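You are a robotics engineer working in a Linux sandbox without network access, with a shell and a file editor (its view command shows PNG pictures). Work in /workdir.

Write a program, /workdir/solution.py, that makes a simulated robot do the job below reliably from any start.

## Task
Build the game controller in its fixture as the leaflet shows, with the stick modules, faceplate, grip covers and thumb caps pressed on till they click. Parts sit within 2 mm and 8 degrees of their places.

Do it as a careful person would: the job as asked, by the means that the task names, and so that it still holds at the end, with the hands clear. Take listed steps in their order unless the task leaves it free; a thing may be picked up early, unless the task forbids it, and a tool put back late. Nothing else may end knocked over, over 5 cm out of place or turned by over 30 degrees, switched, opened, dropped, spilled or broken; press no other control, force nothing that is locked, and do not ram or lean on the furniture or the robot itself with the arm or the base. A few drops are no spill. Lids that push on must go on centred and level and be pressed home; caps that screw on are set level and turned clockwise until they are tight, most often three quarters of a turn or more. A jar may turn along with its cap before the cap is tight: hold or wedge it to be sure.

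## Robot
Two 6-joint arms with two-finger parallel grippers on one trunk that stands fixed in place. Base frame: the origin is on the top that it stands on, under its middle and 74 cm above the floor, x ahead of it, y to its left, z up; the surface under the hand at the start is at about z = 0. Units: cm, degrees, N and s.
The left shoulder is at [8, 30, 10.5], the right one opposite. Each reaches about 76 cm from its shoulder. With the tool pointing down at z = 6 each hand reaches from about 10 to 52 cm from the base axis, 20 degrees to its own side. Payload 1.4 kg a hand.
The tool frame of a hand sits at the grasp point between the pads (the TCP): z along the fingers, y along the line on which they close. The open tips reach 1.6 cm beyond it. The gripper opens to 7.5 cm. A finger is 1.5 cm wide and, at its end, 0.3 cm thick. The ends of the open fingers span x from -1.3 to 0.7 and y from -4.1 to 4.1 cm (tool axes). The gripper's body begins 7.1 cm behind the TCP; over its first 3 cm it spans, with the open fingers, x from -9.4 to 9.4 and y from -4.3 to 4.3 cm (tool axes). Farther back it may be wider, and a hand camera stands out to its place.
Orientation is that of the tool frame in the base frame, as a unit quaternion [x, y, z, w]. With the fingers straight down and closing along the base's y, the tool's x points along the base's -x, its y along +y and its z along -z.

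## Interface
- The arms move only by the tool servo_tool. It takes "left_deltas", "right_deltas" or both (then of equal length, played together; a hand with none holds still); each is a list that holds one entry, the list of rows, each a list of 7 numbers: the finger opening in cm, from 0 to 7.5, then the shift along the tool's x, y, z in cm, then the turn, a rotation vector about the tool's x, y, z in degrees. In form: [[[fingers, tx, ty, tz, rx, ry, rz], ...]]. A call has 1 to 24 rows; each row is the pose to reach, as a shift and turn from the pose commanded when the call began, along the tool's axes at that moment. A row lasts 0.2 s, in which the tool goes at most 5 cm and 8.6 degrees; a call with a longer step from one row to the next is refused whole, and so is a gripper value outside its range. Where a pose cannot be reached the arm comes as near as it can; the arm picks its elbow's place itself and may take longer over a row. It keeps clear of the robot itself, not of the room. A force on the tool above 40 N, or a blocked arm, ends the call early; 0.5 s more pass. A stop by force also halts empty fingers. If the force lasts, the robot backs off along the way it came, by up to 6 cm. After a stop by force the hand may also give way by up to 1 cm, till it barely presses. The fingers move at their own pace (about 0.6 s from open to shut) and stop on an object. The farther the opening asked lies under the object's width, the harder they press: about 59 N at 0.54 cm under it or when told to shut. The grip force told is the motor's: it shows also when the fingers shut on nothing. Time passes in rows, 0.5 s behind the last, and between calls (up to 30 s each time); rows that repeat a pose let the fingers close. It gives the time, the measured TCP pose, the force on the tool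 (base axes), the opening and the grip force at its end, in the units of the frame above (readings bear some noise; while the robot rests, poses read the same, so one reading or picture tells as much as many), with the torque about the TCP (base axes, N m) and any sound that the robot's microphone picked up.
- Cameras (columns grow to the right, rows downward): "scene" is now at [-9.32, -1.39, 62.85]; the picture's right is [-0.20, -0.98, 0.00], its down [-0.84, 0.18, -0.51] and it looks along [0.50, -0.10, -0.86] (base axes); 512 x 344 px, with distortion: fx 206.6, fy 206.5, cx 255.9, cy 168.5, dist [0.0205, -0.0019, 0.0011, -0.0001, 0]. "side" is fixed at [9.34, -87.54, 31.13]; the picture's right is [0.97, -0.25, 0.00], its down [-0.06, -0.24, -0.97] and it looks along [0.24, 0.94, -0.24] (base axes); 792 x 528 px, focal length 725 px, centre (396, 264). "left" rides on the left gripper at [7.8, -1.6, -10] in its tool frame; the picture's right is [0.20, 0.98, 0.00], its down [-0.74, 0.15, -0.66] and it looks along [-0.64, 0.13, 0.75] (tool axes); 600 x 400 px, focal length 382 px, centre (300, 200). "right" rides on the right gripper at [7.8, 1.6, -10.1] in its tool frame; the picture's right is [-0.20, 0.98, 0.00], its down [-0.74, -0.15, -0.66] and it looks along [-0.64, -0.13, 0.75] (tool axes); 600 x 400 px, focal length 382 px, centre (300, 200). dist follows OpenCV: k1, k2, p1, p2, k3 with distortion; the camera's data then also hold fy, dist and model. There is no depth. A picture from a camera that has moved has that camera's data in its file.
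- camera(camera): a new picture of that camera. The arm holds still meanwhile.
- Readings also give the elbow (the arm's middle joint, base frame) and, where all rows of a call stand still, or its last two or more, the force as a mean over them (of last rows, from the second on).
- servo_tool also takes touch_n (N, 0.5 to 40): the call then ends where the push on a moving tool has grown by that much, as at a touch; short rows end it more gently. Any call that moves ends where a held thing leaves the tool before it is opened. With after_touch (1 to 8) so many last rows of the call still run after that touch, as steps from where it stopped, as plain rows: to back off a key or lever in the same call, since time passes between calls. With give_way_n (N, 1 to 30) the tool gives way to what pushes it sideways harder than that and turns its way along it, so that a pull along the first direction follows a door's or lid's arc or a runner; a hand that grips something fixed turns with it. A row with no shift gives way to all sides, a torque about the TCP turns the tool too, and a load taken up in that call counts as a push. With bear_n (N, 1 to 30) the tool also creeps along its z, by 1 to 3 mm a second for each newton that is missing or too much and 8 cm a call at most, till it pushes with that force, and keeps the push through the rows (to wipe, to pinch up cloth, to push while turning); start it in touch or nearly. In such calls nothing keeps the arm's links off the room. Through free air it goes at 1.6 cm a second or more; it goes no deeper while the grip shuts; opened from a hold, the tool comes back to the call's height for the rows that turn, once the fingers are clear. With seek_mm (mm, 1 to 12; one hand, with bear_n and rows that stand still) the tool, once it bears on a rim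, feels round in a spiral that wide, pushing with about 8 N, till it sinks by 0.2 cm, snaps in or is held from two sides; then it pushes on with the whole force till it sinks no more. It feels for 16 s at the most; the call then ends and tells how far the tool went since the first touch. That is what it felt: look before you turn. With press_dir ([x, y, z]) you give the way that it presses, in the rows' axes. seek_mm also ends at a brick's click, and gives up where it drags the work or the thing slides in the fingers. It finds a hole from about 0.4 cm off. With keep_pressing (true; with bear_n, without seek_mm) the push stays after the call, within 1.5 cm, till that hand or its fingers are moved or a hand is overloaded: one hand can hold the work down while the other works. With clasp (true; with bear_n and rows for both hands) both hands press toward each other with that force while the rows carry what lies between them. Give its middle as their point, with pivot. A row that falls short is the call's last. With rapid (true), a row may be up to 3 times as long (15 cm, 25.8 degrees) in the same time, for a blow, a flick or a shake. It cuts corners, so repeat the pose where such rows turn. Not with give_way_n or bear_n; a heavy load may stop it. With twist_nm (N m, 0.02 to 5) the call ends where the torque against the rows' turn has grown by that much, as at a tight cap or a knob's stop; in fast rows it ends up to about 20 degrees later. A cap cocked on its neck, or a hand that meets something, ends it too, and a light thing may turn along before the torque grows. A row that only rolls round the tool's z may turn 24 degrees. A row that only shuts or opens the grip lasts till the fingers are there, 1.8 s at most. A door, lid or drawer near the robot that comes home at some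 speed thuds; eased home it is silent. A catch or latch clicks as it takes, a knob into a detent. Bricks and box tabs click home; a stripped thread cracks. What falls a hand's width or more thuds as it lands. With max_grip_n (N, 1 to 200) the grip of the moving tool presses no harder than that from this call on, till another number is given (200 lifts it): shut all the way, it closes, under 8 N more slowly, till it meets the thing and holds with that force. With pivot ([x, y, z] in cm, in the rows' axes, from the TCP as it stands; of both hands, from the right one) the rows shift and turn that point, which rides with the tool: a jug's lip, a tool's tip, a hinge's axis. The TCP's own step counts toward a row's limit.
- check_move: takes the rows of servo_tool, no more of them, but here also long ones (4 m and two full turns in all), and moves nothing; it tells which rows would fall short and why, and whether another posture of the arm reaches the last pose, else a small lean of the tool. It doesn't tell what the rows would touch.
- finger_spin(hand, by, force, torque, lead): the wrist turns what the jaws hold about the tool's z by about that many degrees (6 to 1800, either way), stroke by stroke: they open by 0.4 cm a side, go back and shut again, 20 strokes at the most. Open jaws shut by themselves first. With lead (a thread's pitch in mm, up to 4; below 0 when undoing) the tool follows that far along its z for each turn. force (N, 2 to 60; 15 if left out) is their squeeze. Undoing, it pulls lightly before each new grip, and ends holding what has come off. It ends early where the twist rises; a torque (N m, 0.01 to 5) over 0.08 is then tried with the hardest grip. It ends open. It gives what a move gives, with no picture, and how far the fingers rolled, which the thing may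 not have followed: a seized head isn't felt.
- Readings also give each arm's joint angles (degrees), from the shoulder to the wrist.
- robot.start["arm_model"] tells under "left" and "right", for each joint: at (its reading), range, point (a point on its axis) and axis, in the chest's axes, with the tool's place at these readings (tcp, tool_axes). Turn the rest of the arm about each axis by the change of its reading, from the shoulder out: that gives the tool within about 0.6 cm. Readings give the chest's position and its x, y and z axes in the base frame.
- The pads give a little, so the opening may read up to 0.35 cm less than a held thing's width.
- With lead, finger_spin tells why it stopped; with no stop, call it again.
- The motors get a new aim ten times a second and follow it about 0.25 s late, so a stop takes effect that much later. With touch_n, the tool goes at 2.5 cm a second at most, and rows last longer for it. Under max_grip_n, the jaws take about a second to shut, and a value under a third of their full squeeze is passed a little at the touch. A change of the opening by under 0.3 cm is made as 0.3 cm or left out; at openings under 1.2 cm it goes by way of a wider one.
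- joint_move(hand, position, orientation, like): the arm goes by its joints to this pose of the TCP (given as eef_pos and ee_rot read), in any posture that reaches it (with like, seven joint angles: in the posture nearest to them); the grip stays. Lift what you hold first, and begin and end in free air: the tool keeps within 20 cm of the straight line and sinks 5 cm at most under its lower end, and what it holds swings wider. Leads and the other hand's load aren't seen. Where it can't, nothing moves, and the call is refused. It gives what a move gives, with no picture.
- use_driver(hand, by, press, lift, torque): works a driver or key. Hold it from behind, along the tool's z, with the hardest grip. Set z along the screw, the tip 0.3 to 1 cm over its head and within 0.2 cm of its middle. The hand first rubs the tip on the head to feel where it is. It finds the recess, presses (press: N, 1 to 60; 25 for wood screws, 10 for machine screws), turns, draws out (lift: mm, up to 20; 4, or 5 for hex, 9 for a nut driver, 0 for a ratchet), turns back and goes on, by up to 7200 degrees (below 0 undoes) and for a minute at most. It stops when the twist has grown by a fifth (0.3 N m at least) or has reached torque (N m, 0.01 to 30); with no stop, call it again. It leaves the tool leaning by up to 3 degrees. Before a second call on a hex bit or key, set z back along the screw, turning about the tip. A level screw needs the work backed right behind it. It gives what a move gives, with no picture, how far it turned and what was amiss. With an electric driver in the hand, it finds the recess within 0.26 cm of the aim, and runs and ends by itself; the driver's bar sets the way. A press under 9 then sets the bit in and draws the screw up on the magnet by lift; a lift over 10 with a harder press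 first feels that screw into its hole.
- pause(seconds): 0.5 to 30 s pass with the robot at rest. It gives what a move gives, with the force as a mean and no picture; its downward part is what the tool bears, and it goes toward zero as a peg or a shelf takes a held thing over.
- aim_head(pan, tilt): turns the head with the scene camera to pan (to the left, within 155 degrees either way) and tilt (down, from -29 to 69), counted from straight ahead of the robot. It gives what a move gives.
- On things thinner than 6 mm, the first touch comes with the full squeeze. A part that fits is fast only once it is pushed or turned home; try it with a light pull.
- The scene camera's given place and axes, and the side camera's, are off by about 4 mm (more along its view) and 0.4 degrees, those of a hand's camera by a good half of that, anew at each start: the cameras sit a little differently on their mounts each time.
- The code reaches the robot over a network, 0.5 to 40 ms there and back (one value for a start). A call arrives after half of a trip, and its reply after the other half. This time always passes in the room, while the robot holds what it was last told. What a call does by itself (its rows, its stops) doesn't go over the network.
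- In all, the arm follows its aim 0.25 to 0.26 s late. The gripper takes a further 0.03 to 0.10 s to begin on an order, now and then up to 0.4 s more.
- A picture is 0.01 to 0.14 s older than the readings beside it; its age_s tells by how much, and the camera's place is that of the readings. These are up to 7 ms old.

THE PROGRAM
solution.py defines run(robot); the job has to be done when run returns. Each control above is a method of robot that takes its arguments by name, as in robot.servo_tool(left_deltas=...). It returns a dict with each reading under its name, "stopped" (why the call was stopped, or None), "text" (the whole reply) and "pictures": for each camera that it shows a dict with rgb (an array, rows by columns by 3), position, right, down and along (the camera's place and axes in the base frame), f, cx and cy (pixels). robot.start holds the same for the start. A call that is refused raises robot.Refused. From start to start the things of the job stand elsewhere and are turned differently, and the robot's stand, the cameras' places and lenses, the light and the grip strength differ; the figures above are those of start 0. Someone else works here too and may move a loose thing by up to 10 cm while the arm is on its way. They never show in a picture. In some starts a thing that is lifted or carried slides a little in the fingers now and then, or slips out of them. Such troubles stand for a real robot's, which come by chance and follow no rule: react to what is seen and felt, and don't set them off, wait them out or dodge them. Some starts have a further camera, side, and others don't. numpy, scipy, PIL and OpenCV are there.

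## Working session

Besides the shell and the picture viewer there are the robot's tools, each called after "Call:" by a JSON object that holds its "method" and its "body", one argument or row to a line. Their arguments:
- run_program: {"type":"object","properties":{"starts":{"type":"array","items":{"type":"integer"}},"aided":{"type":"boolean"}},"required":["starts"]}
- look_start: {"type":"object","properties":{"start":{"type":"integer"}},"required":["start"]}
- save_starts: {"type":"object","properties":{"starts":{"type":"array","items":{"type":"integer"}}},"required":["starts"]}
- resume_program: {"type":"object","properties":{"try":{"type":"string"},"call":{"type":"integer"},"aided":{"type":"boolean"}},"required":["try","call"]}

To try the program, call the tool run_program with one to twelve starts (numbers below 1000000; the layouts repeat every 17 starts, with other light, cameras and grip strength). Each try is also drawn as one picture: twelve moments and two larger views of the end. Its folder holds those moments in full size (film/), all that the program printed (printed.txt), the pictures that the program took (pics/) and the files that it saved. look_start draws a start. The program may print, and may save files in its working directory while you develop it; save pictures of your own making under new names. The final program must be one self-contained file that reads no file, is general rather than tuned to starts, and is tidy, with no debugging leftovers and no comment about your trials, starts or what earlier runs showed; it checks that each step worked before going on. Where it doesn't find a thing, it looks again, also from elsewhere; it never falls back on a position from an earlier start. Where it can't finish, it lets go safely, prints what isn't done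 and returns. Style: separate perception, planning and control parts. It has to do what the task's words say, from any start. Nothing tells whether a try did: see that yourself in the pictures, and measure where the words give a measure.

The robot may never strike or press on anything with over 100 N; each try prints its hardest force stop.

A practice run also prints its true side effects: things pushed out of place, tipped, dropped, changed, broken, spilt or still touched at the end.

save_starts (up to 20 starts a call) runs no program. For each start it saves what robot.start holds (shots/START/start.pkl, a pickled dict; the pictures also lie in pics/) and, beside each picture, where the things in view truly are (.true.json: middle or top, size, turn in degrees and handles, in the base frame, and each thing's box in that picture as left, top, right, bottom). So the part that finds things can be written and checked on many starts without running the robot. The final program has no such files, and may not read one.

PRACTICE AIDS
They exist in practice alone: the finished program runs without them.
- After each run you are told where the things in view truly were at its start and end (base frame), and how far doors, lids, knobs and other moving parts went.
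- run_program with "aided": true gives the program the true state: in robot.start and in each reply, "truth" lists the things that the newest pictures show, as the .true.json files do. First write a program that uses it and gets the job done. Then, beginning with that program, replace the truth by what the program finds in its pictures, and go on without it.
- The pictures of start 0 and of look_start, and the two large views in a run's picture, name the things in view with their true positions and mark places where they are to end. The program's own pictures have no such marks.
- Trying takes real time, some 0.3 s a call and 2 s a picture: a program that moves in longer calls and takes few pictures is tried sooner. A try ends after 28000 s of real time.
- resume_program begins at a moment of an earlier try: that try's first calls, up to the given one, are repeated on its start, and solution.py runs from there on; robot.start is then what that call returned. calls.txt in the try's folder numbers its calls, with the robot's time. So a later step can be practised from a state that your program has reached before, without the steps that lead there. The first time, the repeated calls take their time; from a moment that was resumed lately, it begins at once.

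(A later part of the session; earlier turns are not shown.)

```bash
cd /workdir; ls; wc -l src/*; cat src/10_geometry.py src/25_parts.py
```

```text
dev
pics
runs
shots
solution.py
src
start0
   257 src/10_geometry.py
   157 src/20_models.py
   130 src/25_parts.py
   271 src/30_fitting.py
   166 src/40_chain.py
   173 src/45_eyes.py
   107 src/47_world.py
   251 src/48_finding.py
   100 src/49_holding.py
   144 src/50_space.py
   183 src/55_grasps.py
   204 src/60_arm.py
   126 src/70_bench.py
   230 src/80_skills.py
    85 src/90_job.py
  2584 total
import re
from contextlib import suppress
from functools import cached_property, lru_cache
from itertools import islice, product

import cv2
import numpy as np
from scipy.optimize import least_squares
from scipy.spatial import ConvexHull, Delaunay
from scipy.spatial.transform import Rotation

# =====================================================================================
# Geometry: rigid transforms and meshes (cm; degrees unless a name says otherwise)
# =====================================================================================

DEG = np.pi / 180


def rot(vector):
    """Rotation matrix of a rotation vector in degrees."""
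    return cv2.Rodrigues(np.asarray(vector, float) * DEG)[0]


def rotvec(matrix):
    return Rotation.from_matrix(matrix).as_rotvec() / DEG


def pose(position=(0, 0, 0), rotation=None):
    result = np.eye(4)
    result[:3, 3] = position
    if rotation is not None:
        result[:3, :3] = rotation
    return result


def flat(x=0.0, y=0.0, z=0.0, yaw=0.0):
    return pose((x, y, z), rot((0, 0, yaw)))


def inv(transform):
    back = transform[:3, :3].T
    return pose(-back @ transform[:3, 3], back)


def apply(transform, points):
    return np.asarray(points) @ transform[:3, :3].T + transform[:3, 3]


def carried(transforms, points):
    """Points placed by each of a stack of transforms."""
    return points @ np.swapaxes(transforms[..., :3, :3], -1, -2) + transforms[..., None, :3, 3]


def lowest(transforms, points):
    return carried(transforms, points)[..., 2].min(-1)


def step_of(twist):
    """Transform of a shift and a rotation vector."""
    return pose(twist[:3], rot(twist[3:]))


def twist_of(transform):
    return np.r_[transform[:3, 3], rotvec(transform[:3, :3])]


def skew(v):
    return np.array([[0, -v[2], v[1]], [v[2], 0, -v[0]], [-v[1], v[0], 0]])


def adjoint(transform):
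    """Carries a small twist from a transform's inner frame to its outer frame."""
    turn = transform[:3, :3]
    result = np.zeros((6, 6))
    result[:3, :3] = result[3:, 3:] = turn
    result[:3, 3:] = skew(transform[:3, 3]) @ turn * DEG
    return result


def carried_doubt(transform, covariance):
    """Carries a pose's covariance from a transform's inner frame to its outer frame."""
    return adjoint(transform) @ covariance @ adjoint(transform).T


def yaw_of(transform):
    m = transform
    return np.arctan2(m[1, 0] - m[0, 1], m[0, 0] + m[1, 1]) / DEG


def tilt_of(transform):
    return np.arccos(np.clip(transform[2, 2], -1, 1)) / DEG


def wrap(angle, period=360.0):
    return (angle + period / 2) % period - period / 2


def unit(v):
    return v / np.maximum(np.linalg.norm(v, axis=-1, keepdims=True), 1e-12)


def spread(*sigmas):
    """Covariance with these standard deviations."""
    return np.diag(np.square(np.array(sigmas, float)))


def rect(x0, x1, y0, y1):
    return np.array([(x0, y0), (x1, y0), (x1, y1), (x0, y1)], float)


def arc(x, y, radius, first, last, count):
    angle = np.linspace(first, last, count) * DEG
    return np.c_[x + radius * np.cos(angle), y + radius * np.sin(angle)]


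def circle(x, y, radius, count=20):
    return arc(x, y, radius, 0, 360, count + 1)[:-1]


def counterclockwise(outline):
    outline = np.asarray(outline, float)
    x, y = outline[:, 0], outline[:, 1]
    return outline if x @ np.roll(y, -1) > y @ np.roll(x, -1) else outline[::-1]


def inset(outline, distance):
    """Outline with each side moved inward."""
    outline = counterclockwise(outline)
    side = unit(np.roll(outline, -1, 0) - outline)
    after = np.c_[-side[:, 1], side[:, 0]]
    before = np.roll(after, 1, 0)
    return outline + distance * (before + after) / (1 + (before * after).sum(1))[:, None]


def inside(outline, points):
    a, b = outline[None], np.roll(outline, -1, 0)[None]
    x, y = points[:, :1], points[:, 1:2]
    straddles = (a[..., 1] > y) != (b[..., 1] > y)
    along = (y - a[..., 1]) / np.where(straddles, b[..., 1] - a[..., 1], 1)
    return (straddles & (x < a[..., 0] + along * (b[..., 0] - a[..., 0]))).sum(1) % 2 == 1


def triangles_of(loops):
    """Counterclockwise triangles (n, 3, 2) that fill the first loop without the others."""
    if len(loops) == 1 and cv2.isContourConvex(loops[0].astype(np.float32)):
        loop = loops[0]
        return np.array([loop[[0, k, k + 1]] for k in range(1, len(loop) - 1)])
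    loops = list(loops)
    for _ in range(8):
        points = np.vstack(loops)
        corners = Delaunay(points).simplices
        have = {frozenset(pair) for t in corners for pair in (t[:2], t[1:], t[::2])}
        first, complete = 0, True
        for k, loop in enumerate(loops):
            n = len(loop)
            missing = [i for i in range(n) if {first + i, first + (i + 1) % n} not in have]
            middles = (loop + np.roll(loop, -1, 0))[missing] / 2
            loops[k] = np.insert(loop, np.array(missing, int) + 1, middles, 0)
            first, complete = first + n, complete and not missing
        if complete:
            break
    triangles = points[corners]
    within = sum(inside(loop, triangles.mean(1)) for loop in loops) % 2 == 1
    return np.array([counterclockwise(t) for t in triangles[within]])


class Mesh:
    """Coloured triangles, and the edges between faces with the normals on both sides."""

    def __init__(self, triangles, colours, edges, edge_normals):
        self.triangles, self.colours = triangles, colours
        self.edges, self.edge_normals = edges, edge_normals
        self.normals = unit(np.cross(triangles[:, 1] - triangles[:, 0], triangles[:, 2] - triangles[:, 0]))
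        self.points = triangles.reshape(-1, 3)
        self.size = np.ptp(self.points, axis=0).max()

    def moved(self, transform):
        turn = transform[:3, :3]
        order = slice(None, None, 1 if np.linalg.det(turn) > 0 else -1)
        return Mesh(apply(transform, self.triangles[:, order]), self.colours,
                    apply(transform, self.edges), self.edge_normals @ turn.T)

    def mirrored(self):
        return self.moved(np.diag([1.0, -1.0, 1.0, 1.0]))


def join(*meshes):
    return Mesh(*(np.concatenate([getattr(m, name) for m in meshes])
                  for name in ("triangles", "colours", "edges", "edge_normals")))


def both_sides(mesh):
    return join(mesh, mesh.mirrored())


def loft(levels, colour, holes=(), top_colour=None):
    """Solid through the outlines [(outline, z), ...] from below, with holes right through."""
    low, high = levels[0][1], levels[-1][1]
    outer = [(counterclockwise(outline), z) for outline, z in levels]
    holes = [counterclockwise(hole)[::-1] for hole in holes]
    triangles, edges, normals = [], [], []
    for wall in [outer] + [[(hole, low), (hole, high)] for hole in holes]:
        rings = np.array([np.c_[outline, np.full(len(outline), z)] for outline, z in wall])
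        ahead = np.roll(rings, -1, 1)
        a, b, c, d = rings[:-1], ahead[:-1], ahead[1:], rings[1:]
        facing = unit(np.cross(c - a, d - b))
        up = np.broadcast_to([0.0, 0.0, 1.0], rings[:1].shape)
        stack = np.concatenate([-up, facing, up])
        triangles += [np.stack([a, b, c], 2), np.stack([a, c, d], 2)]
        edges += [np.stack([rings, ahead], 2), np.stack([a, d], 2)]
        normals += [np.stack([stack[:-1], stack[1:]], 2), np.stack([np.roll(facing, 1, 1), facing], 2)]
    for (outline, z), order in ((outer[0], -1), (outer[-1], 1)):
        cap = triangles_of([outline] + holes)[:, ::order]
        triangles.append(np.concatenate([cap, np.full(cap.shape[:2] + (1,), z)], 2))
    triangles = np.concatenate([t.reshape(-1, 3, 3) for t in triangles])
    colours = np.tile(np.array(colour, float), (len(triangles), 1))
    if top_colour is not None:
        colours[-len(cap):] = top_colour
    return Mesh(triangles, colours, np.concatenate([e.reshape(-1, 2, 3) for e in edges]),
                np.concatenate([n.reshape(-1, 2, 3) for n in normals]))


def prism(outline, low, high, colour, holes=(), top_colour=None):
    return loft([(outline, low), (outline, high)], colour, holes, top_colour)


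def frame(outline, width, low, high, colour):
    return prism(outline, low, high, colour, [inset(outline, width)])


def lathe(profile, colour, x=0.0, y=0.0, count=20):
    """Round solid with the profile [(radius, z), ...]."""
    return loft([(circle(x, y, radius, count), z) for radius, z in profile], colour)


def post(radius, low, high, colour, x=0.0, y=0.0):
    return lathe([(radius, low), (radius, high)], colour, x, y, 12 if radius < 0.45 else 24)


def pebble(x0, x1, y0, y1, low, high, radius, colour):
    """Box with rounded edges."""
    def outline(r):
        corners = rect(x1 - radius, x0 + radius, y1 - radius, y0 + radius)
        return np.vstack([arc(*corner, r, 90 * k, 90 * k + 90, 4) for k, corner in enumerate(corners)])

    rise = [(outline(r), radius - h) for h, r in arc(0, 0, radius, 2, 90, 4)]
    return loft([(o, low + h) for o, h in rise] + [(o, high - h) for o, h in rise[::-1]], colour)


def distances(points, a, b):
    """Distances of points from the line segment between two others."""
    share = np.clip(((points - a) * (b - a)).sum(-1) / ((b - a) ** 2).sum(-1), 0, 1)
    return np.linalg.norm(points - a - share[..., None] * (b - a), axis=-1)


def both(half):
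    return -half, half


class Shape:
    """A kind of part. Its frame lies under it, with the fixture's axes once the part is seated.

    It looks the same after each of its turns. A pinch is (x, y, direction, width, heights, handicap):
    where the fingers may close across it. A soft part is squeezed to a share of its width.
    """

    def __init__(self, name, mesh, symmetry, pinches, stand=0.0, squeeze=1.0):
        self.name, self.mesh, self.pinches, self.stand, self.squeeze = name, mesh, pinches, stand, squeeze
        self.turns = np.array([flat(yaw=yaw) for yaw in range(0, 360, 360 // symmetry)])
        self.round = symmetry > 4
        volumes = np.linalg.det(mesh.triangles)
        self.middle = volumes @ mesh.triangles.sum(1) / 4 / volumes.sum()
        self.extent = np.ptp(mesh.points, axis=0)
        self.size = self.extent.max()
        hull = ConvexHull(mesh.points)
        self.hull = mesh.points[hull.vertices]
        self.rests = [flat(*-self.middle[:2])] + self.lying(self.firm_ups(hull.equations))
        areas = np.linalg.norm(np.cross(*np.moveaxis(mesh.triangles[:, 1:] - mesh.triangles[:, :1], 1, 0)), axis=1)
        paints, which = np.unique(mesh.colours, axis=0, return_inverse=True)
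        self.paints = paints[np.bincount(which.ravel(), areas) > 0.01 * areas.sum()]

    def lying(self, ups):
        """Poses on a table, with the middle over the origin, that turn these directions upward, without repeats."""
        chosen, poses = [np.array([0.0, 0.0, 1.0])], []
        for up in ups:
            if (self.turns[:, :3, :3] @ up @ np.transpose(chosen)).max() < (0.995 if self.size > 10 else 0.96):
                turn = pose(rotation=Rotation.align_vectors([(0, 0, 1)], [up])[0].as_matrix())
                poses.append(flat(*-apply(turn, self.middle)[:2], -lowest(turn, self.hull)) @ turn)
                chosen.append(up)
        return poses

    def firm_ups(self, planes):
        """The directions that point up when the part lies firmly on a plane of its hull, unlike each other."""
        depths = -(planes[:, :3] @ self.middle + planes[:, 3])
        ups = [np.array([0.0, 0.0, 1.0])]
        for depth, up in zip(np.sort(depths), -planes[np.argsort(depths), :3]):
            firm = (planes[:, :3] @ (self.middle - depth * up) + planes[:, 3] < 1e-4).all()
            if firm and (self.turns[:, :3, :3] @ up @ np.transpose(ups)).max() < 0.9 and depth < depths.min() + 1.2:
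                ups.append(up)
        return ups

    @cached_property
    def tumbles(self):
        """Poses in which the part may lean on something."""
        tilts = (8, 17, 28) if self.size > 10 else (20, 45, 68, 90, 115, 140, 165)
        return self.rests[:1] + self.lying([rot((0, 0, side)) @ rot((0, tilt, 0))[:, 2] for tilt in tilts for side in range(0, 360, 30)])


def turned_apart(shape, one, other):
    """The angle between two poses of a shape, but for its symmetry."""
    if shape.round:
        return tilt_of(inv(one) @ other)
    traces = np.einsum("ij,kji->k", (inv(one) @ other)[:3, :3], shape.turns[:, :3, :3])
    return np.arccos(np.clip((traces.max() - 1) / 2, -1, 1)) / DEG


def face_button(name, colour):
    return Shape(name + " face button", button_mesh(colour), 24, [(0, 0, 0, 1.07, (0.6, 0.9, 1.2, 1.35), 0)])


def stick_module(name, colour):
    return Shape(name + " stick module", module_mesh(colour), 1,
                 [(0.13, 0, 0, 1.58, (0.8, 0.95, 1.1), 0), (0, 0.13, 90, 1.58, (1.1, 1.2), 0.5)])


def thumb_cap(name, colour):
    return Shape(name + " thumb cap", cap_mesh(colour), 24, [(0, 0, 0, 1.77, (1.3, 1.45), 0)], squeeze=0.89)


def grip_cover(name, side):
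    mesh = cover_mesh() if side > 0 else cover_mesh().mirrored()
    return Shape(name + " grip cover", mesh, 1, [(-0.05, 0.15 * side, 0, 3.75, (0.7, 0.9, 1.1), 0),
                                                 (0.2, 0.1 * side, 90 - 7 * side, 3.2, (0.7, 0.9, 1.1), 3)])


MOTOR = Shape("rumble motor", motor_mesh(), 1, [(0, 0, 90, 1.6, (0.7, 0.9, 1.0, 1.1), 0), (-0.3, 0, 0, 2.09, (0.9, 1.0, 1.1), 3)])
BATTERY = Shape("battery pack", battery_mesh(), 2, [(0, 0, 90, 4.6, (0.45, 0.55, 0.65), 0), (0, 0, 0, 3.0, (0.45, 0.55, 0.65), 0)])
SHOULDER = Shape("shoulder button", shoulder_mesh(), 1,
                 [(0.22, 0, 0, 1.33, (0.7, 0.9, 1.0, 1.1, 1.25), 0), (0.45, 0, 90, 2.42, (0.7, 0.9, 1.0, 1.1, 1.25), 3)])
BOARD = Shape("circuit board", board_mesh(), 1, [(0, 0, 0, 4.33, (0.02, 0.1), 0), (1.68, 0, 0, 0.8, (0.6, 0.7), 3)], stand=0.9)
FACEPLATE = Shape("faceplate", faceplate_mesh(), 1, [(0, y, 0, 5.67, (0.9, 1.2, 1.5), abs(y) / 2) for y in (0, -2.5, 2.5)])
PAD = Shape("direction pad", pad_mesh(), 4, [(0, 0, 0, 2.54, (1.6, 1.7), 0), (0, 0, 0, 0.87, (0.5, 0.8), 3)])
CENTRE = Shape("centre button", centre_mesh(), 2,
               [(0, 0, 0, 0.84, (0.6, 0.9, 1.1, 1.25), 0), (0, 0, 90, 1.74, (0.6, 0.9, 1.1, 1.25), 0.5)])


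class Step:
    """One part's way into its seat, which is given in the fixture's frame.

    From the entry height over the seat on, the part is guided. It may be let go from the release height.
    A part that clicks has points on which to push it home.
    """

    def __init__(self, shape, seat, entry, release=0.0, pushes=()):
        self.shape, self.seat, self.entry, self.release, self.pushes = shape, seat, entry, release, pushes

    def holds(self, at):
        """Whether a pose in the fixture's frame is in the seat, or waits there to be pushed home."""
        off = inv(self.seat) @ at
        shift = apply(off, self.shape.middle) - self.shape.middle
        return (np.hypot(*shift[:2]) < 0.2 and -0.3 < shift[2] < (self.entry + 0.1 if self.pushes else 0.25)
                and turned_apart(self.shape, np.eye(4), off) < (12 if self.pushes else 8))


def leaflet():
    """The steps in the leaflet's order."""
    board, plate = flat(1.56, 0, 2.56), flat(1.90, 0, 2.76)
    sides = (("orange", ORANGE, 1), ("purple", PURPLE, -1))
    sticks = {side: board @ flat(-0.819, 2.099 * side, 0.161) for side in (1, -1)}
    buttons = (("yellow", (180, 155, 34)), ("green", (40, 119, 58)), ("blue", (46, 93, 164)), ("red", (155, 50, 45)))
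    sunk = 0.78
    return [
        *(Step(MOTOR, flat(-2.32, 6.49 * side, 2.257), 0.43, 0.15) for side in (1, -1)),
        Step(BATTERY, flat(1.341, 0, 1.547), 0.48, 0.25),
        *(Step(SHOULDER, flat(4.625, 3.996 * side, 2.019), 0.71, 0.2) for side in (1, -1)),
        Step(BOARD, board, 1.03, 0.45),
        *(Step(stick_module(name, colour), sticks[side], 0.3, pushes=[(0, 0, 2.1)]) for name, colour, side in sides),
        *(Step(grip_cover(name, side), flat(-2.9, 6.3 * side, 2.75), 0.45, pushes=[(0, 0, 1.88)])
          for name, side in (("left", 1), ("right", -1))),
        Step(FACEPLATE, plate, 0.45, pushes=[(0, y, 2.07) for y in (0, 3.5, -3.2)]),
        *(Step(face_button(*button), plate @ flat(x, y, sunk), 1.29, 0.7) for button, (x, y) in zip(buttons, circle(0.149, -5.308, 1.203, 4))),
        Step(CENTRE, plate @ flat(1.352, 0, sunk + 0.04), 1.25, 0.5),
        Step(PAD, plate @ flat(0.149, 5.308, sunk), 1.29, 0.3),
        *(Step(thumb_cap(name, colour), sticks[side] @ flat(z=1.5), 0.7, pushes=[(0, 0, 1.7)]) for name, colour, side in sides)]


STEPS = leaflet()
```

```bash
cd /workdir; cat src/80_skills.py src/90_job.py
```

```text
# =====================================================================================
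# Control, part 3: taking parts, putting them down and seating them
# =====================================================================================

GRIP_N = 30.0


class Assembler(Bench):
    """What an arm can do with a part."""

    def __init__(self, robot):
        super().__init__(robot)
        self.hold, self.failed = None, []

    def look_closely(self, arm, place, size, without=None):
        """Two pictures of a place from different sides."""
        turns = attitudes(range(0, 360, 15), range(-40, 51, 10), (-25, 0, 25))
        distances = np.array((13, 16, 20, 26, 33)) + 0.4 * size
        q, tools = viewpoints(arm, self.space(arm), place, distances, turns, row=0.25)
        eyes = (tools @ arm.calibration.camera())[:, :3, 3] - place
        sides = unit(eyes)
        merit = -0.05 * np.linalg.norm(eyes, axis=1) - 3 * np.maximum(0.72 - sides[:, 2], 0) - 2 * self.hidden_from(place, eyes, without)
        views = []
        for _ in range(min(5, len(q))):
            apart = [np.minimum(np.linalg.norm(sides - unit(view.camera[:3, 3] - place), axis=1), 0.7) for view in views]
            best = np.argmax(merit + 2 * sum(apart) - 0.004 * np.abs(q - arm.q).max(1))
            merit[np.abs(q - q[best]).max(1) < 10] -= 10
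            arm.opening = OPEN
            try:
                self.go(arm, q[best])
            except Trouble:
                continue
            views.append(arm.look())
            if len(views) == 2:
                break
        return views

    def hidden_from(self, place, eyes, without):
        """Whether something stands between a place and each of these eyes, given from that place."""
        sights = place + np.linspace(0.06, 0.8, 30)[:, None] * eyes[:, None]
        return Space.over((self.world.heights(without), CELL), sights) < 0

    def inspect(self, arm, thing):
        """Finds a thing's exact pose. If it isn't there any more, forgets it."""
        views = self.look_closely(arm, thing.middle, thing.shape.size, thing)
        search = Search(self.world, views, thing, thing.middle, 1.0)
        found = search.recognise(thing.shape, thing.middle, thing.shape.rests)
        LOG('inspect', found and (round(found.score, 2), found.middle - thing.middle, round(tilt_of(found.at), 1)))  #D
        if found is None or found.score < 0.5:
            self.world.loose.remove(thing)
            raise Trouble("the %s is not where it was" % thing.shape.name)
        thing.at, thing.doubt = found.at, found.doubt

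    def handicaps(self, arm, grasps):
        """Extra costs for grasps like those with which this step has failed."""
        costs = np.zeros(len(grasps.costs))
        for move in self.failed:
            if move.arm is arm:
                costs += 1.0 + 3.0 * (np.einsum("kij,ij->k", grasps.tools[:, :3, :3], move.grasp.tools[:3, :3]) > 2.9)
        return costs

    def plan(self, thing, step):
        move = Planner(self.world, {arm: self.space(arm, thing) for arm in self.arms}, thing, step, self.handicaps).best()
        if move is None:
            raise Trouble("no way was found to take the %s" % thing.shape.name)
        return move

    def pick(self, thing, move):
        """Comes down over a thing by sight, grips it and lifts it."""
        arm, grasp, shape = move.arm, inv(thing.at) @ move.place @ move.grasp.tools, thing.shape
        tool = thing.at @ grasp
        rise = max(apply(thing.at, shape.hull)[:, 2].max(), PART_HEIGHT) + 0.8 - lowest(tool, FINGERTIPS)
        arm.opening = min(move.opening + 1.0, OPEN)
        self.go(arm, arm.calibration.joints(flat(z=rise) @ tool)[0], hand_points(arm.opening)[::3])
        for across, least in ((0.4, 0.45), (0.1, 0.3)):
            thing.at, support = follow_up(arm.look(), self.world, thing, across)
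            LOG('follow', round(support, 2), offset_between(arm.tool(), thing.at @ grasp))  #D
            if support < least:
                raise Trouble("the %s has moved" % shape.name)
            if across > 0.1:
                arm.set_fingers(move.opening)
                arm.trim(pose(PAD_SPOT), flat(z=rise) @ thing.at @ grasp @ pose(PAD_SPOT), (0.15, 0.15, 0.6, 3, 3, 3))
                arm.shift_to(flat(z=0.08) @ thing.at @ grasp, 1.0)
        arm.trim(pose(PAD_SPOT), thing.at @ grasp @ pose(PAD_SPOT), (0.07, 0.07, 0.07, 1.5, 1.5, 1.5), tries=6)
        arm.set_fingers(shape.squeeze * move.grasp.widths if shape.squeeze < 1 else 0.0, max_grip_n=GRIP_N)
        LOG('grip', arm.width, float(move.grasp.widths), arm.reply[arm.side + '_grasp_force'])  #D
        if not -0.5 < arm.width - move.grasp.widths < 0.3:
            raise Trouble("the fingers missed the %s" % shape.name)
        self.hold = Hold(arm, thing, move.grasp, arm.look(), self.world)
        LOG('hold', round(self.hold.support, 2), twist_of(self.hold.pose @ move.grasp.tools))  #D
        arm.rise(PART_HEIGHT + 0.8, 2.0)

    def carry(self, at):
        """Brings the held thing to a pose."""
        hold, arm = self.hold, self.hold.arm
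        q, reached = arm.calibration.joints(at @ inv(hold.pose), 2.0)
        if not reached:
            raise Trouble("the %s can't be brought there as it is held" % hold.shape.name)
        self.go(arm, q, hold.points(), hold.thing, 3.0)

    def observe(self):
        """Looks at the fixture and at what is held. Returns the fixture's pose as the arm reckons it."""
        view, hold = self.working.look(), self.hold
        fixture = sight_fixture(view, self.world, [(hold.mesh, view.tool @ hold.pose)] if hold else [])
        if hold:
            hold.track(view, [(self.world.assembly(), fixture)])
        return fixture

    def let_go(self):
        hold, arm = self.hold, self.hold.arm
        hold.thing.at, self.hold = arm.tool() @ hold.pose, None
        arm.set_fingers(hold.width + 0.5)
        arm.rise(3.0)

    def lower(self, points, height):
        """Dips till the lowest of these points of the tool frame is at a height or something is met. Says if it was."""
        arm = self.working
        for _ in range(8):
            left = lowest(arm.tool(), points) - height
            if left < 0.12:
                return False
            depth = np.clip(left, 0.35, 0.5)
            sank = arm.dip(apply(arm.tool(), points.mean(0)), depth)
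            LOG('dip', round(left, 2), round(sank, 2))  #D
            if sank < 0.5 * depth:
                return True
        return False

    def put_down(self, spot):
        hold, arm = self.hold, self.hold.arm
        self.carry(flat(z=PART_HEIGHT + 0.8) @ spot)
        hold.track(arm.look(), neighbours(self.world, spot[:3, 3], hold.shape.size + 6, hold.thing))
        arm.shift_to(flat(z=0.4) @ spot @ inv(hold.pose), 1.0)
        self.lower(apply(hold.pose, hold.shape.hull), lowest(spot, hold.shape.hull) - 0.6)
        self.let_go()

    def line_up(self, seat, step):
        """Trims the held part by sight till it hangs a dip above its seat's entry. Returns the seat's pose."""
        hold, arm = self.hold, self.hold.arm
        radius = step.shape.size / 2 * DEG
        tolerance = (0.03, 0.03, 0.1, *[min(1.2, 0.06 / radius)] * 2, 30 if step.shape.round else min(1.2, 0.03 / radius))
        for attempt in range(8):
            goal = self.observe() @ seat
            entry = flat(z=step.entry) @ goal
            error = twist_of(inv(entry) @ arm.tool() @ hold.pose)
            if error[2] > 1.0 or np.abs(error[3:5]).max() > 3:
                arm.shift_to(flat(z=0.4) @ entry @ inv(hold.pose), 1.0)
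            elif arm.trim(hold.pose, entry, tolerance, 0.25):
                break
        return goal

    def insert(self, step, seat):
        """Lets the held part into a seat, given in the fixture's frame, and lets go. Says if it clicked."""
        hold, arm = self.hold, self.hold.arm
        self.carry(self.world.fixture @ flat(z=step.entry + 2.0) @ seat)
        for _ in range(3):
            goal = self.line_up(seat, step)
            self.lower(hold.pose[None, :3, 3], goal[2, 3] + (-0.2 if step.pushes else step.release))
            off = twist_of(inv(self.observe() @ seat) @ arm.tool() @ hold.pose)
            LOG('LOWERED', off, step.entry)  #D
            if not step.pushes:
                done = off[2] < step.entry - 0.12
            elif step.shape.squeeze < 1:
                done = np.hypot(*off[:2]) < 0.15
            else:
                done = off[2] < step.entry + 0.1 and np.hypot(*off[:2]) < 0.2 and arm.press(goal[:3, 3])
            if done:
                self.let_go()
                return bool(step.pushes) and step.shape.squeeze == 1
            arm.rise(1.5)
        raise Trouble("the %s does not go in" % hold.shape.name)

    def push_home(self, thing, step):
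        """Pushes a part that lies in its seat with shut fingers. Says if it clicked."""
        for point in step.pushes:
            point = apply(inv(self.world.fixture) @ thing.at, point)
            push = plan_push({arm: self.space(arm) for arm in self.arms}, apply(self.world.fixture, point))
            if push is None:
                continue
            arm, tool, touch = push
            arm.opening = 3.0
            self.go(arm, arm.calibration.joints(flat(z=2.0) @ tool)[0], hand_points(arm.opening)[::3])
            goal = pose(apply(self.observe(), point), tool[:3, :3])
            arm.set_fingers(0.0, max_grip_n=GRIP_N)
            arm.shift_to(flat(z=0.5) @ goal @ pose(-touch), 1.0)
            arm.trim(pose(touch), goal, (0.06, 0.06, 0.15, 5, 5, 5), 0.35, 8)
            self.lower(touch[None], goal[2, 3] - 0.8)
            LOG('PUSH', apply(arm.tool(), touch) - goal[:3, 3])  #D
            clicked = arm.press(goal[:3, 3])
            LOG('PUSHED', clicked, apply(arm.tool(), touch) - goal[:3, 3])  #D
            arm.rise(3.0)
            if clicked:
                return True
        return False

    def check(self, thing, step):
        """Looks how a thing lies in a step's seat. Returns its offset from there, and its edges' support."""
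        arm = self.working
        arm.set_fingers(OPEN)
        view = arm.look()
        fixture = sight_fixture(view, self.world, [(thing.shape.mesh, thing.at)])
        seat = inv(view.camera) @ fixture @ step.seat
        others = [(self.world.assembly(), inv(view.camera) @ fixture)]
        fit = Fit(view, thing.shape.mesh, seat, spread(0.04, 0.04, 0.3, 2, 2, 3), others, Fit.ROUGH)
        SHOW(view, fit)  #D
        LOG('CHECK', round(fit.support, 2), twist_of(inv(seat) @ fit.at))  #D
        thing.at = self.world.fixture @ step.seat @ inv(seat) @ fit.at
        return twist_of(inv(seat) @ fit.at), fit.support

    def fit_part(self, thing, step):
        """Takes a thing to its seat, by way of the table where one grasp can't do it."""
        for _ in range(5):
            self.inspect(self.plan(thing, step).arm, thing)
            move = self.plan(thing, step)
            LOG('MOVE', move.arm.side, round(move.cost, 1), thing.middle, 'pitch', round(np.arcsin(-move.grasp.tools[2, 0]) / DEG), move.goal[:2, 3] if move.detour else '')  #D
            self.failed.append(move)
            self.pick(thing, move)
            if not move.detour:
                break
            self.put_down(move.goal)
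            self.failed.pop()
        else:
            raise Trouble("the %s could not be turned for its seat" % thing.shape.name)
        clicked = self.insert(step, inv(self.world.fixture) @ move.goal)
        self.check(thing, step)
        if step.pushes and not clicked:
            clicked = self.push_home(thing, step)
            self.check(thing, step)
        self.world.loose.remove(thing)
        self.world.seated.append(thing)
# =====================================================================================
# The job
# =====================================================================================


class Job(Assembler):
    """Goes through the leaflet, and sets things right when a step fails."""

    def prepare(self):
        self.get_bearings()
        for arm in self.arms:
            self.calibrate(arm)
        views = self.look_over(self.world.search_area(self.arms), 24)
        self.survey = views  #D
        self.world.trays = find_trays(views)
        missing = identify(self.world, views, [step.shape for step in STEPS])
        LOG('missing', [shape.name for shape in missing])  #D

    def missing(self):
        shapes = [step.shape for step in STEPS]
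        for thing in self.world.loose + self.world.seated:
            shapes.remove(thing.shape)
        return shapes

    def find(self, shape, near):
        """A loose thing of this shape. If none is known, looks round where it last was, then everywhere."""
        area = self.world.search_area(self.arms)
        for radius in (0, 13, 25, None, None):
            if radius is None:
                identify(self.world, self.look_over(area, 24), self.missing())
            elif radius and near is not None:
                views = self.look_over(area[np.linalg.norm(area[:, :2] - near[:2], axis=1) < radius], radius // 2)
                identify(self.world, views, [shape], near, radius)
            things = [thing for thing in self.world.loose if thing.shape is shape]
            if radius != 0: LOG('SEARCHED', radius, [thing.middle for thing in things])  #D
            if things:
                return things[0]
            hints = [hint for hint in self.world.hints if hint.shape is shape and not any(overlap(hint, other) for other in self.world.loose)]
            if hints:
                hint = max(hints, key=lambda hint: hint.score)
                self.world.hints = [other for other in self.world.hints if other.shape is not shape or not overlap(hint, other)]
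                self.world.loose.append(hint)
                return hint
        raise Trouble("the %s was not found" % shape.name)

    def set_aside(self):
        """Puts what the hand holds on a free spot, upright if it is held about so."""
        hold, arm = self.hold, self.hold.arm
        arm.rise(1.5)
        at = arm.tool() @ hold.pose
        lying = hold.shape.rests[0] if tilt_of(at) < 30 else pose(rotation=at[:3, :3])
        lying = flat(z=-lowest(lying, hold.shape.hull)) @ lying
        spots = free_spots(self.world, self.world.heights(hold.thing), hold.shape, [arm], 8)
        places = np.array([flat(*spot, yaw) @ lying for spot in spots for yaw in range(0, 360, 30)]).reshape(-1, 4, 4)
        costs = handling_costs(arm, self.space(arm, hold.thing), flat(z=0.3) @ places @ inv(hold.pose), hold.width + 0.5, 3.0, 0.0)
        if np.isinf(costs).all():
            raise Trouble("there is no room to put the %s down" % hold.shape.name)
        self.put_down(places[np.argmin(costs + 0.1 * np.linalg.norm(places[:, :3, 3] - at[:3, 3], axis=1))])

    def free_hand(self):
        """After a trouble: sets down whatever the working hand still holds. A thing that fell is forgotten."""
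        arm = self.working
        for _ in range(2):
            if self.hold and not arm.lost:
                with suppress(Trouble):
                    self.set_aside()
        if self.hold:
            self.hold.thing.at = arm.tool() @ self.hold.pose
            self.world.loose.remove(self.hold.thing)
            self.hold = None
        if arm:
            with suppress(Trouble):
                arm.set_fingers(max(arm.opening, arm.width + 0.5))
                arm.rise(3.0)

    def do(self, step):
        near, self.failed = None, []
        for _ in range(4):
            thing = self.find(step.shape, near)
            try:
                return self.fit_part(thing, step)
            except Trouble:
                self.free_hand()
                near = thing.middle
        raise Trouble("the %s could not be seated" % step.shape.name)
```

```bash
cd /workdir; cat src/45_eyes.py src/47_world.py
```

```text
# =====================================================================================
# Perception, part 3: what the cameras tell about the hand and the fixture
# =====================================================================================

CAMERA_DOUBT = spread(0.08, 0.08, 0.08, 0.15, 0.15, 0.15)
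BODY_ROW = 350
TRAY_TINT = (0.12, 0.015)
BARE_TABLE, BARE_TRAY = 1, 2


def disc(radius):
    return cv2.getStructuringElement(cv2.MORPH_ELLIPSE, (2 * radius + 1,) * 2)


def grown(mask, pixels):
    return cv2.dilate(mask.astype(np.uint8), disc(pixels)) > 0


def tones_of(rgb):
    """Logarithmic brightness, redness and blueness."""
    light = np.log(np.asarray(rgb, np.float32) + 4)
    return np.stack([light.mean(-1), light[..., 0] - light[..., 1], light[..., 2] - light[..., 1]], -1)


class PlacedView(View):
    """A picture whose camera has a known pose, and sees the bare table in a known tone."""

    camera = table_tone = None

    @property
    def up(self):
        return self.camera[2, :3]

    def sample(self, image, points):
        """An image's values at points of the world, and whether the picture shows these."""
        local = apply(inv(self.camera), points)
        pixels = np.rint(self.project(local)).astype(int)
        x, y = np.clip(pixels[..., 0], 0, self.width - 1), np.clip(pixels[..., 1], 0, self.height - 1)
        return image[y, x], (local[..., 2] > 2) & (x == pixels[..., 0]) & (y == pixels[..., 1]) & ~self.hidden[y, x]

    def point_at(self, pixels, height):
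        """Where the rays through these pixels come down to a height."""
        rays = self.rays(pixels) @ self.camera[:3, :3].T
        return self.camera[:3, 3] + rays * ((height - self.camera[2, 3]) / np.minimum(rays[..., 2], -1e-3))[..., None]

    @cached_property
    def tones(self):
        """Each pixel's tones, relative to the table's."""
        tones = tones_of(cv2.GaussianBlur(self.smooth, (0, 0), 0.7)) - self.table_tone
        plain = (surfaces_of(tones) > 0) & ~self.hidden
        if plain.sum() > 3000:
            tones[..., 0] -= np.median(tones[plain, 0])
        total, weight = (cv2.GaussianBlur(layer[::8, ::8], (0, 0), 4) for layer in (tones[..., 0] * plain, plain.astype(np.float32)))
        tones[..., 0] -= 0.7 * cv2.resize(total / (weight + 0.05), (self.width, self.height))
        return tones

    @cached_property
    def surfaces(self):
        return surfaces_of(self.tones)

    @cached_property
    def busy(self):
        """Pixels that are neither table nor tray. Grey parts look like a tray, but lie close between edges."""
        light = np.ascontiguousarray(self.tones[..., 0])
        slope = np.hypot(cv2.Sobel(light, -1, 1, 0), cv2.Sobel(light, -1, 0, 1)) / 8
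        marked = (self.surfaces == 0) | (slope > max(0.02, 4 * np.median(slope)))
        between = cv2.morphologyEx(marked.astype(np.uint8), cv2.MORPH_CLOSE, disc(int(0.35 * self.f / self.camera[2, 3])))
        return (between > 0) & (self.surfaces != BARE_TABLE)

    def quality(self, points):
        """How steeply and closely the camera looks at points, from 0 to 1."""
        return looks_from(self.camera[:3, 3] - points)


def looks_from(offsets):
    distance = np.linalg.norm(offsets, axis=-1)
    return np.clip((offsets[..., 2] / distance - 0.35) / 0.3, 0, 1) * np.clip((55 - distance) / 18, 0, 1)


def surfaces_of(tones):
    """Labels of the pixels that look like bare table or bare tray."""
    table, tray = (np.hypot(tones[..., 1] - red, tones[..., 2] - blue) for red, blue in ((0, 0), TRAY_TINT))
    lit = (tones[..., 0] > -1.25) & (tones[..., 0] < 0.55)
    return np.select([lit & (table < 0.06), lit & (tray < 0.045)], [BARE_TABLE, BARE_TRAY]).astype(np.uint8)


def measure_table_tone(views, fixture):
    """The tone in which a camera sees the table: that of the least red surface round the fixture."""
    x, y = np.mgrid[-20:20:0.5, -20:20:0.5]
    around = apply(fixture, np.dstack([x, y, 0 * x])[(np.abs(x) > 8) | (np.abs(y) > 11.5)])
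    samples = [view.sample(cv2.GaussianBlur(view.smooth, (0, 0), 1), around) for view in views]
    tones = tones_of(np.concatenate([colours[shown] for colours, shown in samples]))
    return np.median(tones[np.abs(tones[:, 1] - np.percentile(tones[:, 1], 20)) < 0.05], 0)


class HeadView(PlacedView):
    """The head camera's picture without its distortion."""

    def __init__(self, picture):
        f, cx, cy = picture["f"], picture["cx"] - 0.5, picture["cy"] - 0.5
        lens, ideal = (np.array([[f, 0, cx], [0, fy, cy], [0, 0, 1]]) for fy in (picture.get("fy", f), f))
        bend = np.array(picture.get("dist", np.zeros(5)), float)
        super().__init__({**picture, "rgb": cv2.undistort(np.ascontiguousarray(picture["rgb"], np.uint8), lens, bend, None, ideal)})
        self.camera, self.hidden = camera_pose(picture), self.rgb.max(2) == 0


class HandView(PlacedView):
    """A hand camera's picture, with the arm's state and the fingers masked out."""

    def __init__(self, picture, calibration, q, strain, width):
        super().__init__(picture)
        self.calibration, self.q, self.strain = calibration, q, strain
        self.fingers = fingers(width if width > 0.05 else -0.22)
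        self.place()

    def place(self):
        """Takes over what the calibration knows by now."""
        self.mount, self.table_tone = self.calibration.camera(), self.calibration.table_tone
        self.tool = self.calibration.tool(self.q, self.strain)
        self.camera = self.tool @ self.mount
        covered = Drawing(self, [(self.fingers, inv(self.mount))], (0, 0, self.width, self.height), self.up).face > 0
        covered[BODY_ROW:] = True
        self.hidden = grown(covered, 4)


def measure_mount(views):
    """The camera's pose in the tool frame, from the fingers' outlines at several openings."""
    expected = inv(views[0].mount)
    prior = np.linalg.inv(carried_doubt(inv(expected), spread(0.3, 0.3, 0.3, 0.03, 0.03, 0.03)))
    at = expected
    for view in views:
        view.hidden = np.zeros_like(view.hidden)
        view.hidden[290:] = True
    for reach, first, last in ((24, 16, 8), (12, 8, 4), (6, 3, 2), (3, 1.5, 1)):
        edges = [Edges(view, view.fingers, at, [], view.up, np.full(3, 130.0)) for view in views]
        for edge in edges:
            edge.search(reach)
        for scale in np.geomspace(first, last, 5):
            matrix, vector = map(sum, zip(*(edge.equations(at, scale) for edge in edges)))
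            at = at @ step_of(-np.linalg.solve(matrix + prior, vector + prior @ twist_of(inv(expected) @ at)))
    return inv(at)


def spot_fixture(head):
    """How well the fixture matches the head camera's picture at its likeliest pose, and that pose."""
    cell, half = 0.5, 26
    x, y = np.mgrid[0:65:cell, -60:60:cell]
    above = head.sample(head.smooth, np.dstack([x, y, np.full_like(x, 1.8)]))[0]
    view = View({"rgb": np.zeros((8 * half, 8 * half, 3)), "f": 2000 / cell, "cx": 4 * half, "cy": 4 * half})
    overhead = pose((0, 0, 500), np.array([[0, 1, 0], [1, 0, 0], [0, 0, -1]]))

    def features(image):
        light = np.log(image.astype(np.float32) + 10)
        return np.dstack([light.mean(2), 2 * (light[..., 2] - light[..., 0])])

    best = (-1.0, None)
    for yaw in range(-180, 180, 5):
        drawing = Drawing(view, [(FIXTURE, overhead @ flat(yaw=yaw))], (0, 0, 8 * half, 8 * half), overhead[:3, 2])
        painted = np.where(drawing.face[..., None] > 0, drawing.paints[drawing.face], TABLE)
        pattern = cv2.resize(painted, None, fx=0.25, fy=0.25, interpolation=cv2.INTER_AREA)
        _, score, _, (column, row) = cv2.minMaxLoc(cv2.matchTemplate(features(above), features(pattern), cv2.TM_CCOEFF_NORMED))
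        if score > best[0]:
            best = (score, flat(x[row, 0] + (half - 0.5) * cell, y[0, column] + (half - 0.5) * cell, 0, yaw))
    return best


def search_fixture(view, fixture):
    """Fit of the bare fixture to a picture whose camera pose is known only roughly."""
    expected = inv(view.camera) @ fixture
    fits = [Fit(view, FIXTURE, aimed(view, expected, shift), spread(2, 2, 2, 6, 6, 6), stages=((20, 12, 6),) + Fit.ROUGH)
            for shift in likely_shifts(view, FIXTURE, expected, view.up, 120, 3)]
    best = max(fits, key=lambda fit: fit.support)
    return Fit(view, FIXTURE, best.at, spread(2, 2, 2, 6, 6, 6), stages=Fit.ROUGH)
# =====================================================================================
# Perception, part 4: the map of the table
# =====================================================================================

CELL, CORNER, CELLS = 0.1, np.array([-15.0, -80.0]), (950, 1600)
COARSE = 5 * CELL
GROUND = np.dstack([*(np.mgrid[:CELLS[0] // 5, :CELLS[1] // 5] + 0.5) * COARSE + CORNER[:, None, None], np.zeros((190, 320))])
TALL = 60.0


def cells_of(points, size=CELL):
    index = ((points[..., :2] - CORNER) / size).astype(int)
    return tuple(np.clip(index[..., k], 0, round(CELLS[k] * CELL / size) - 1) for k in (0, 1))


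def raise_to(heights, mesh, at):
    """Raises a height map to the top of a mesh."""
    above = 1000.0
    view = View({"rgb": np.zeros((1, 1, 3)), "f": above / CELL, "cx": 0.0, "cy": 0.0})
    rows, columns = cells_of(apply(at, mesh.points))
    x0, x1, y0, y1 = rows.min(), rows.max() + 1, columns.min(), columns.max() + 1
    camera = pose((*(CORNER + CELL * np.array([x0, y0])), above), np.array([[0, 1, 0], [1, 0, 0], [0, 0, -1]]))
    drawing = Drawing(view, [(mesh, inv(camera) @ at)], (0, 0, y1 - y0, x1 - x0), camera[2, :3])
    top = above - drawing.depth(drawing.face, np.dstack(np.mgrid[:x1 - x0, :y1 - y0][::-1]))
    heights[x0:x1, y0:y1] = np.maximum(heights[x0:x1, y0:y1], top)


def opened(mask, cells):
    return cv2.morphologyEx(mask.astype(np.uint8), cv2.MORPH_OPEN, disc(cells)) > 0


def backdrop_heights(heads, fixture, bases):
    """Coarse heights of whatever is much larger than a part, from where the head can't see the table.

    Such things may rise steeply from their near edge, as the leaflets do, till the table shows behind
    them. Beyond the table's sides and far edge there may be walls.
    """
    bare = [opened(head.surfaces > 0, 1) for head in heads]

    def seen_through(height):
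        return np.any([np.logical_and(*head.sample(mask, GROUND + (0, 0, height))) for head, mask in zip(heads, bare)], 0)

    known = seen_through(0)
    _, patches, stats, _ = cv2.connectedComponentsWithStats(opened(known, 3).astype(np.uint8))
    cells = cv2.findNonZero(((stats[patches, cv2.CC_STAT_AREA] > 400) & (patches > 0)).astype(np.uint8))
    table = cv2.fillConvexPoly(np.zeros(known.shape, np.uint8), cv2.convexHull(np.vstack([cells, cells * np.int32((1, 0))])), 1) > 0
    known |= (np.abs(apply(inv(fixture), GROUND)[..., :2]) < (9, 12)).all(-1) | (GROUND[..., 0] < 2)
    for base in bases:
        known |= np.linalg.norm(GROUND[..., :2] - base[:2], axis=-1) < 17
    large = cv2.morphologyEx((~known).astype(np.uint8), cv2.MORPH_OPEN, np.ones((21, 21)))
    run = np.zeros(large.shape)
    for row in range(1, len(run)):
        run[row] = large[row] * (run[row - 1] + COARSE)
    heights = np.minimum(2.0 * np.maximum(run - 0.5, 0), TALL)
    for height in range(30, 2, -1):
        heights = np.where(seen_through(height), np.minimum(heights, height), heights)
    return np.where(table, heights, TALL).astype(np.float32)


class Thing:
    """A part with its pose, that pose's covariance in the part's own frame, and how well it matched."""

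    def __init__(self, shape, at, doubt=None, score=0.0):
        self.shape, self.at, self.doubt, self.score = shape, at, doubt, score

    @property
    def middle(self):
        return apply(self.at, self.shape.middle)


class World:
    """Where the things are, in a frame that is tied to the head's first sight of the fixture."""

    def __init__(self, fixture, backdrop, bases):
        self.fixture, self.backdrop, self.mounts = fixture, backdrop, np.zeros(CELLS, np.float32)
        raise_to(self.mounts, join(post(2.0, 0, TALL, STEEL), post(6.0, 0, 1.5, STEEL)), flat())
        for base in bases:
            raise_to(self.mounts, prism(rect(*both(3.8), *both(10.3)), 0, 0.6, STEEL), flat(*base[:2]))
        self.trays, self.stands, self.loose, self.seated, self.hints = [], [], [], [], []

    def items(self, without=None):
        """Meshes and poses of the fixture and of all parts but one."""
        return [(FIXTURE, self.fixture)] + [(thing.shape.mesh, thing.at) for thing in self.seated + self.loose if thing is not without]

    def assembly(self):
        """The fixture with what is seated in it, as one mesh in its frame."""
        return join(FIXTURE, *(thing.shape.mesh.moved(inv(self.fixture) @ thing.at) for thing in self.seated))

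    def floors(self):
        """Height map of what a loose part can lie on."""
        heights = np.zeros(CELLS, np.float32)
        for mesh, at in [(TRAY, tray) for tray in self.trays] + self.items()[:1 + len(self.seated)]:
            raise_to(heights, mesh, at)
        return heights

    def heights(self, without=None):
        """Height map of everything but one thing. Before any part is found, one may lie anywhere."""
        heights = np.maximum(np.kron(self.backdrop, np.ones((5, 5), np.float32)), self.mounts)
        for mesh, at in [(TRAY, tray) for tray in self.trays] + self.items(without):
            raise_to(heights, mesh, at)
        return heights if self.loose or self.seated else np.maximum(heights, 2.6)

    def search_area(self, arms):
        """Points 2 cm apart on the table around the fixture, within reach of an arm."""
        points = GROUND[::4, ::4][self.backdrop[::4, ::4] == 0]
        reach = np.min([np.linalg.norm(points[:, :2] - arm.chain.points[0, :2], axis=1) for arm in arms], 0)
        return points[(reach > 6) & (reach < 66) & (points[:, 0] > 3) & (np.linalg.norm(points - self.fixture[:3, 3], axis=1) < 48)]
```

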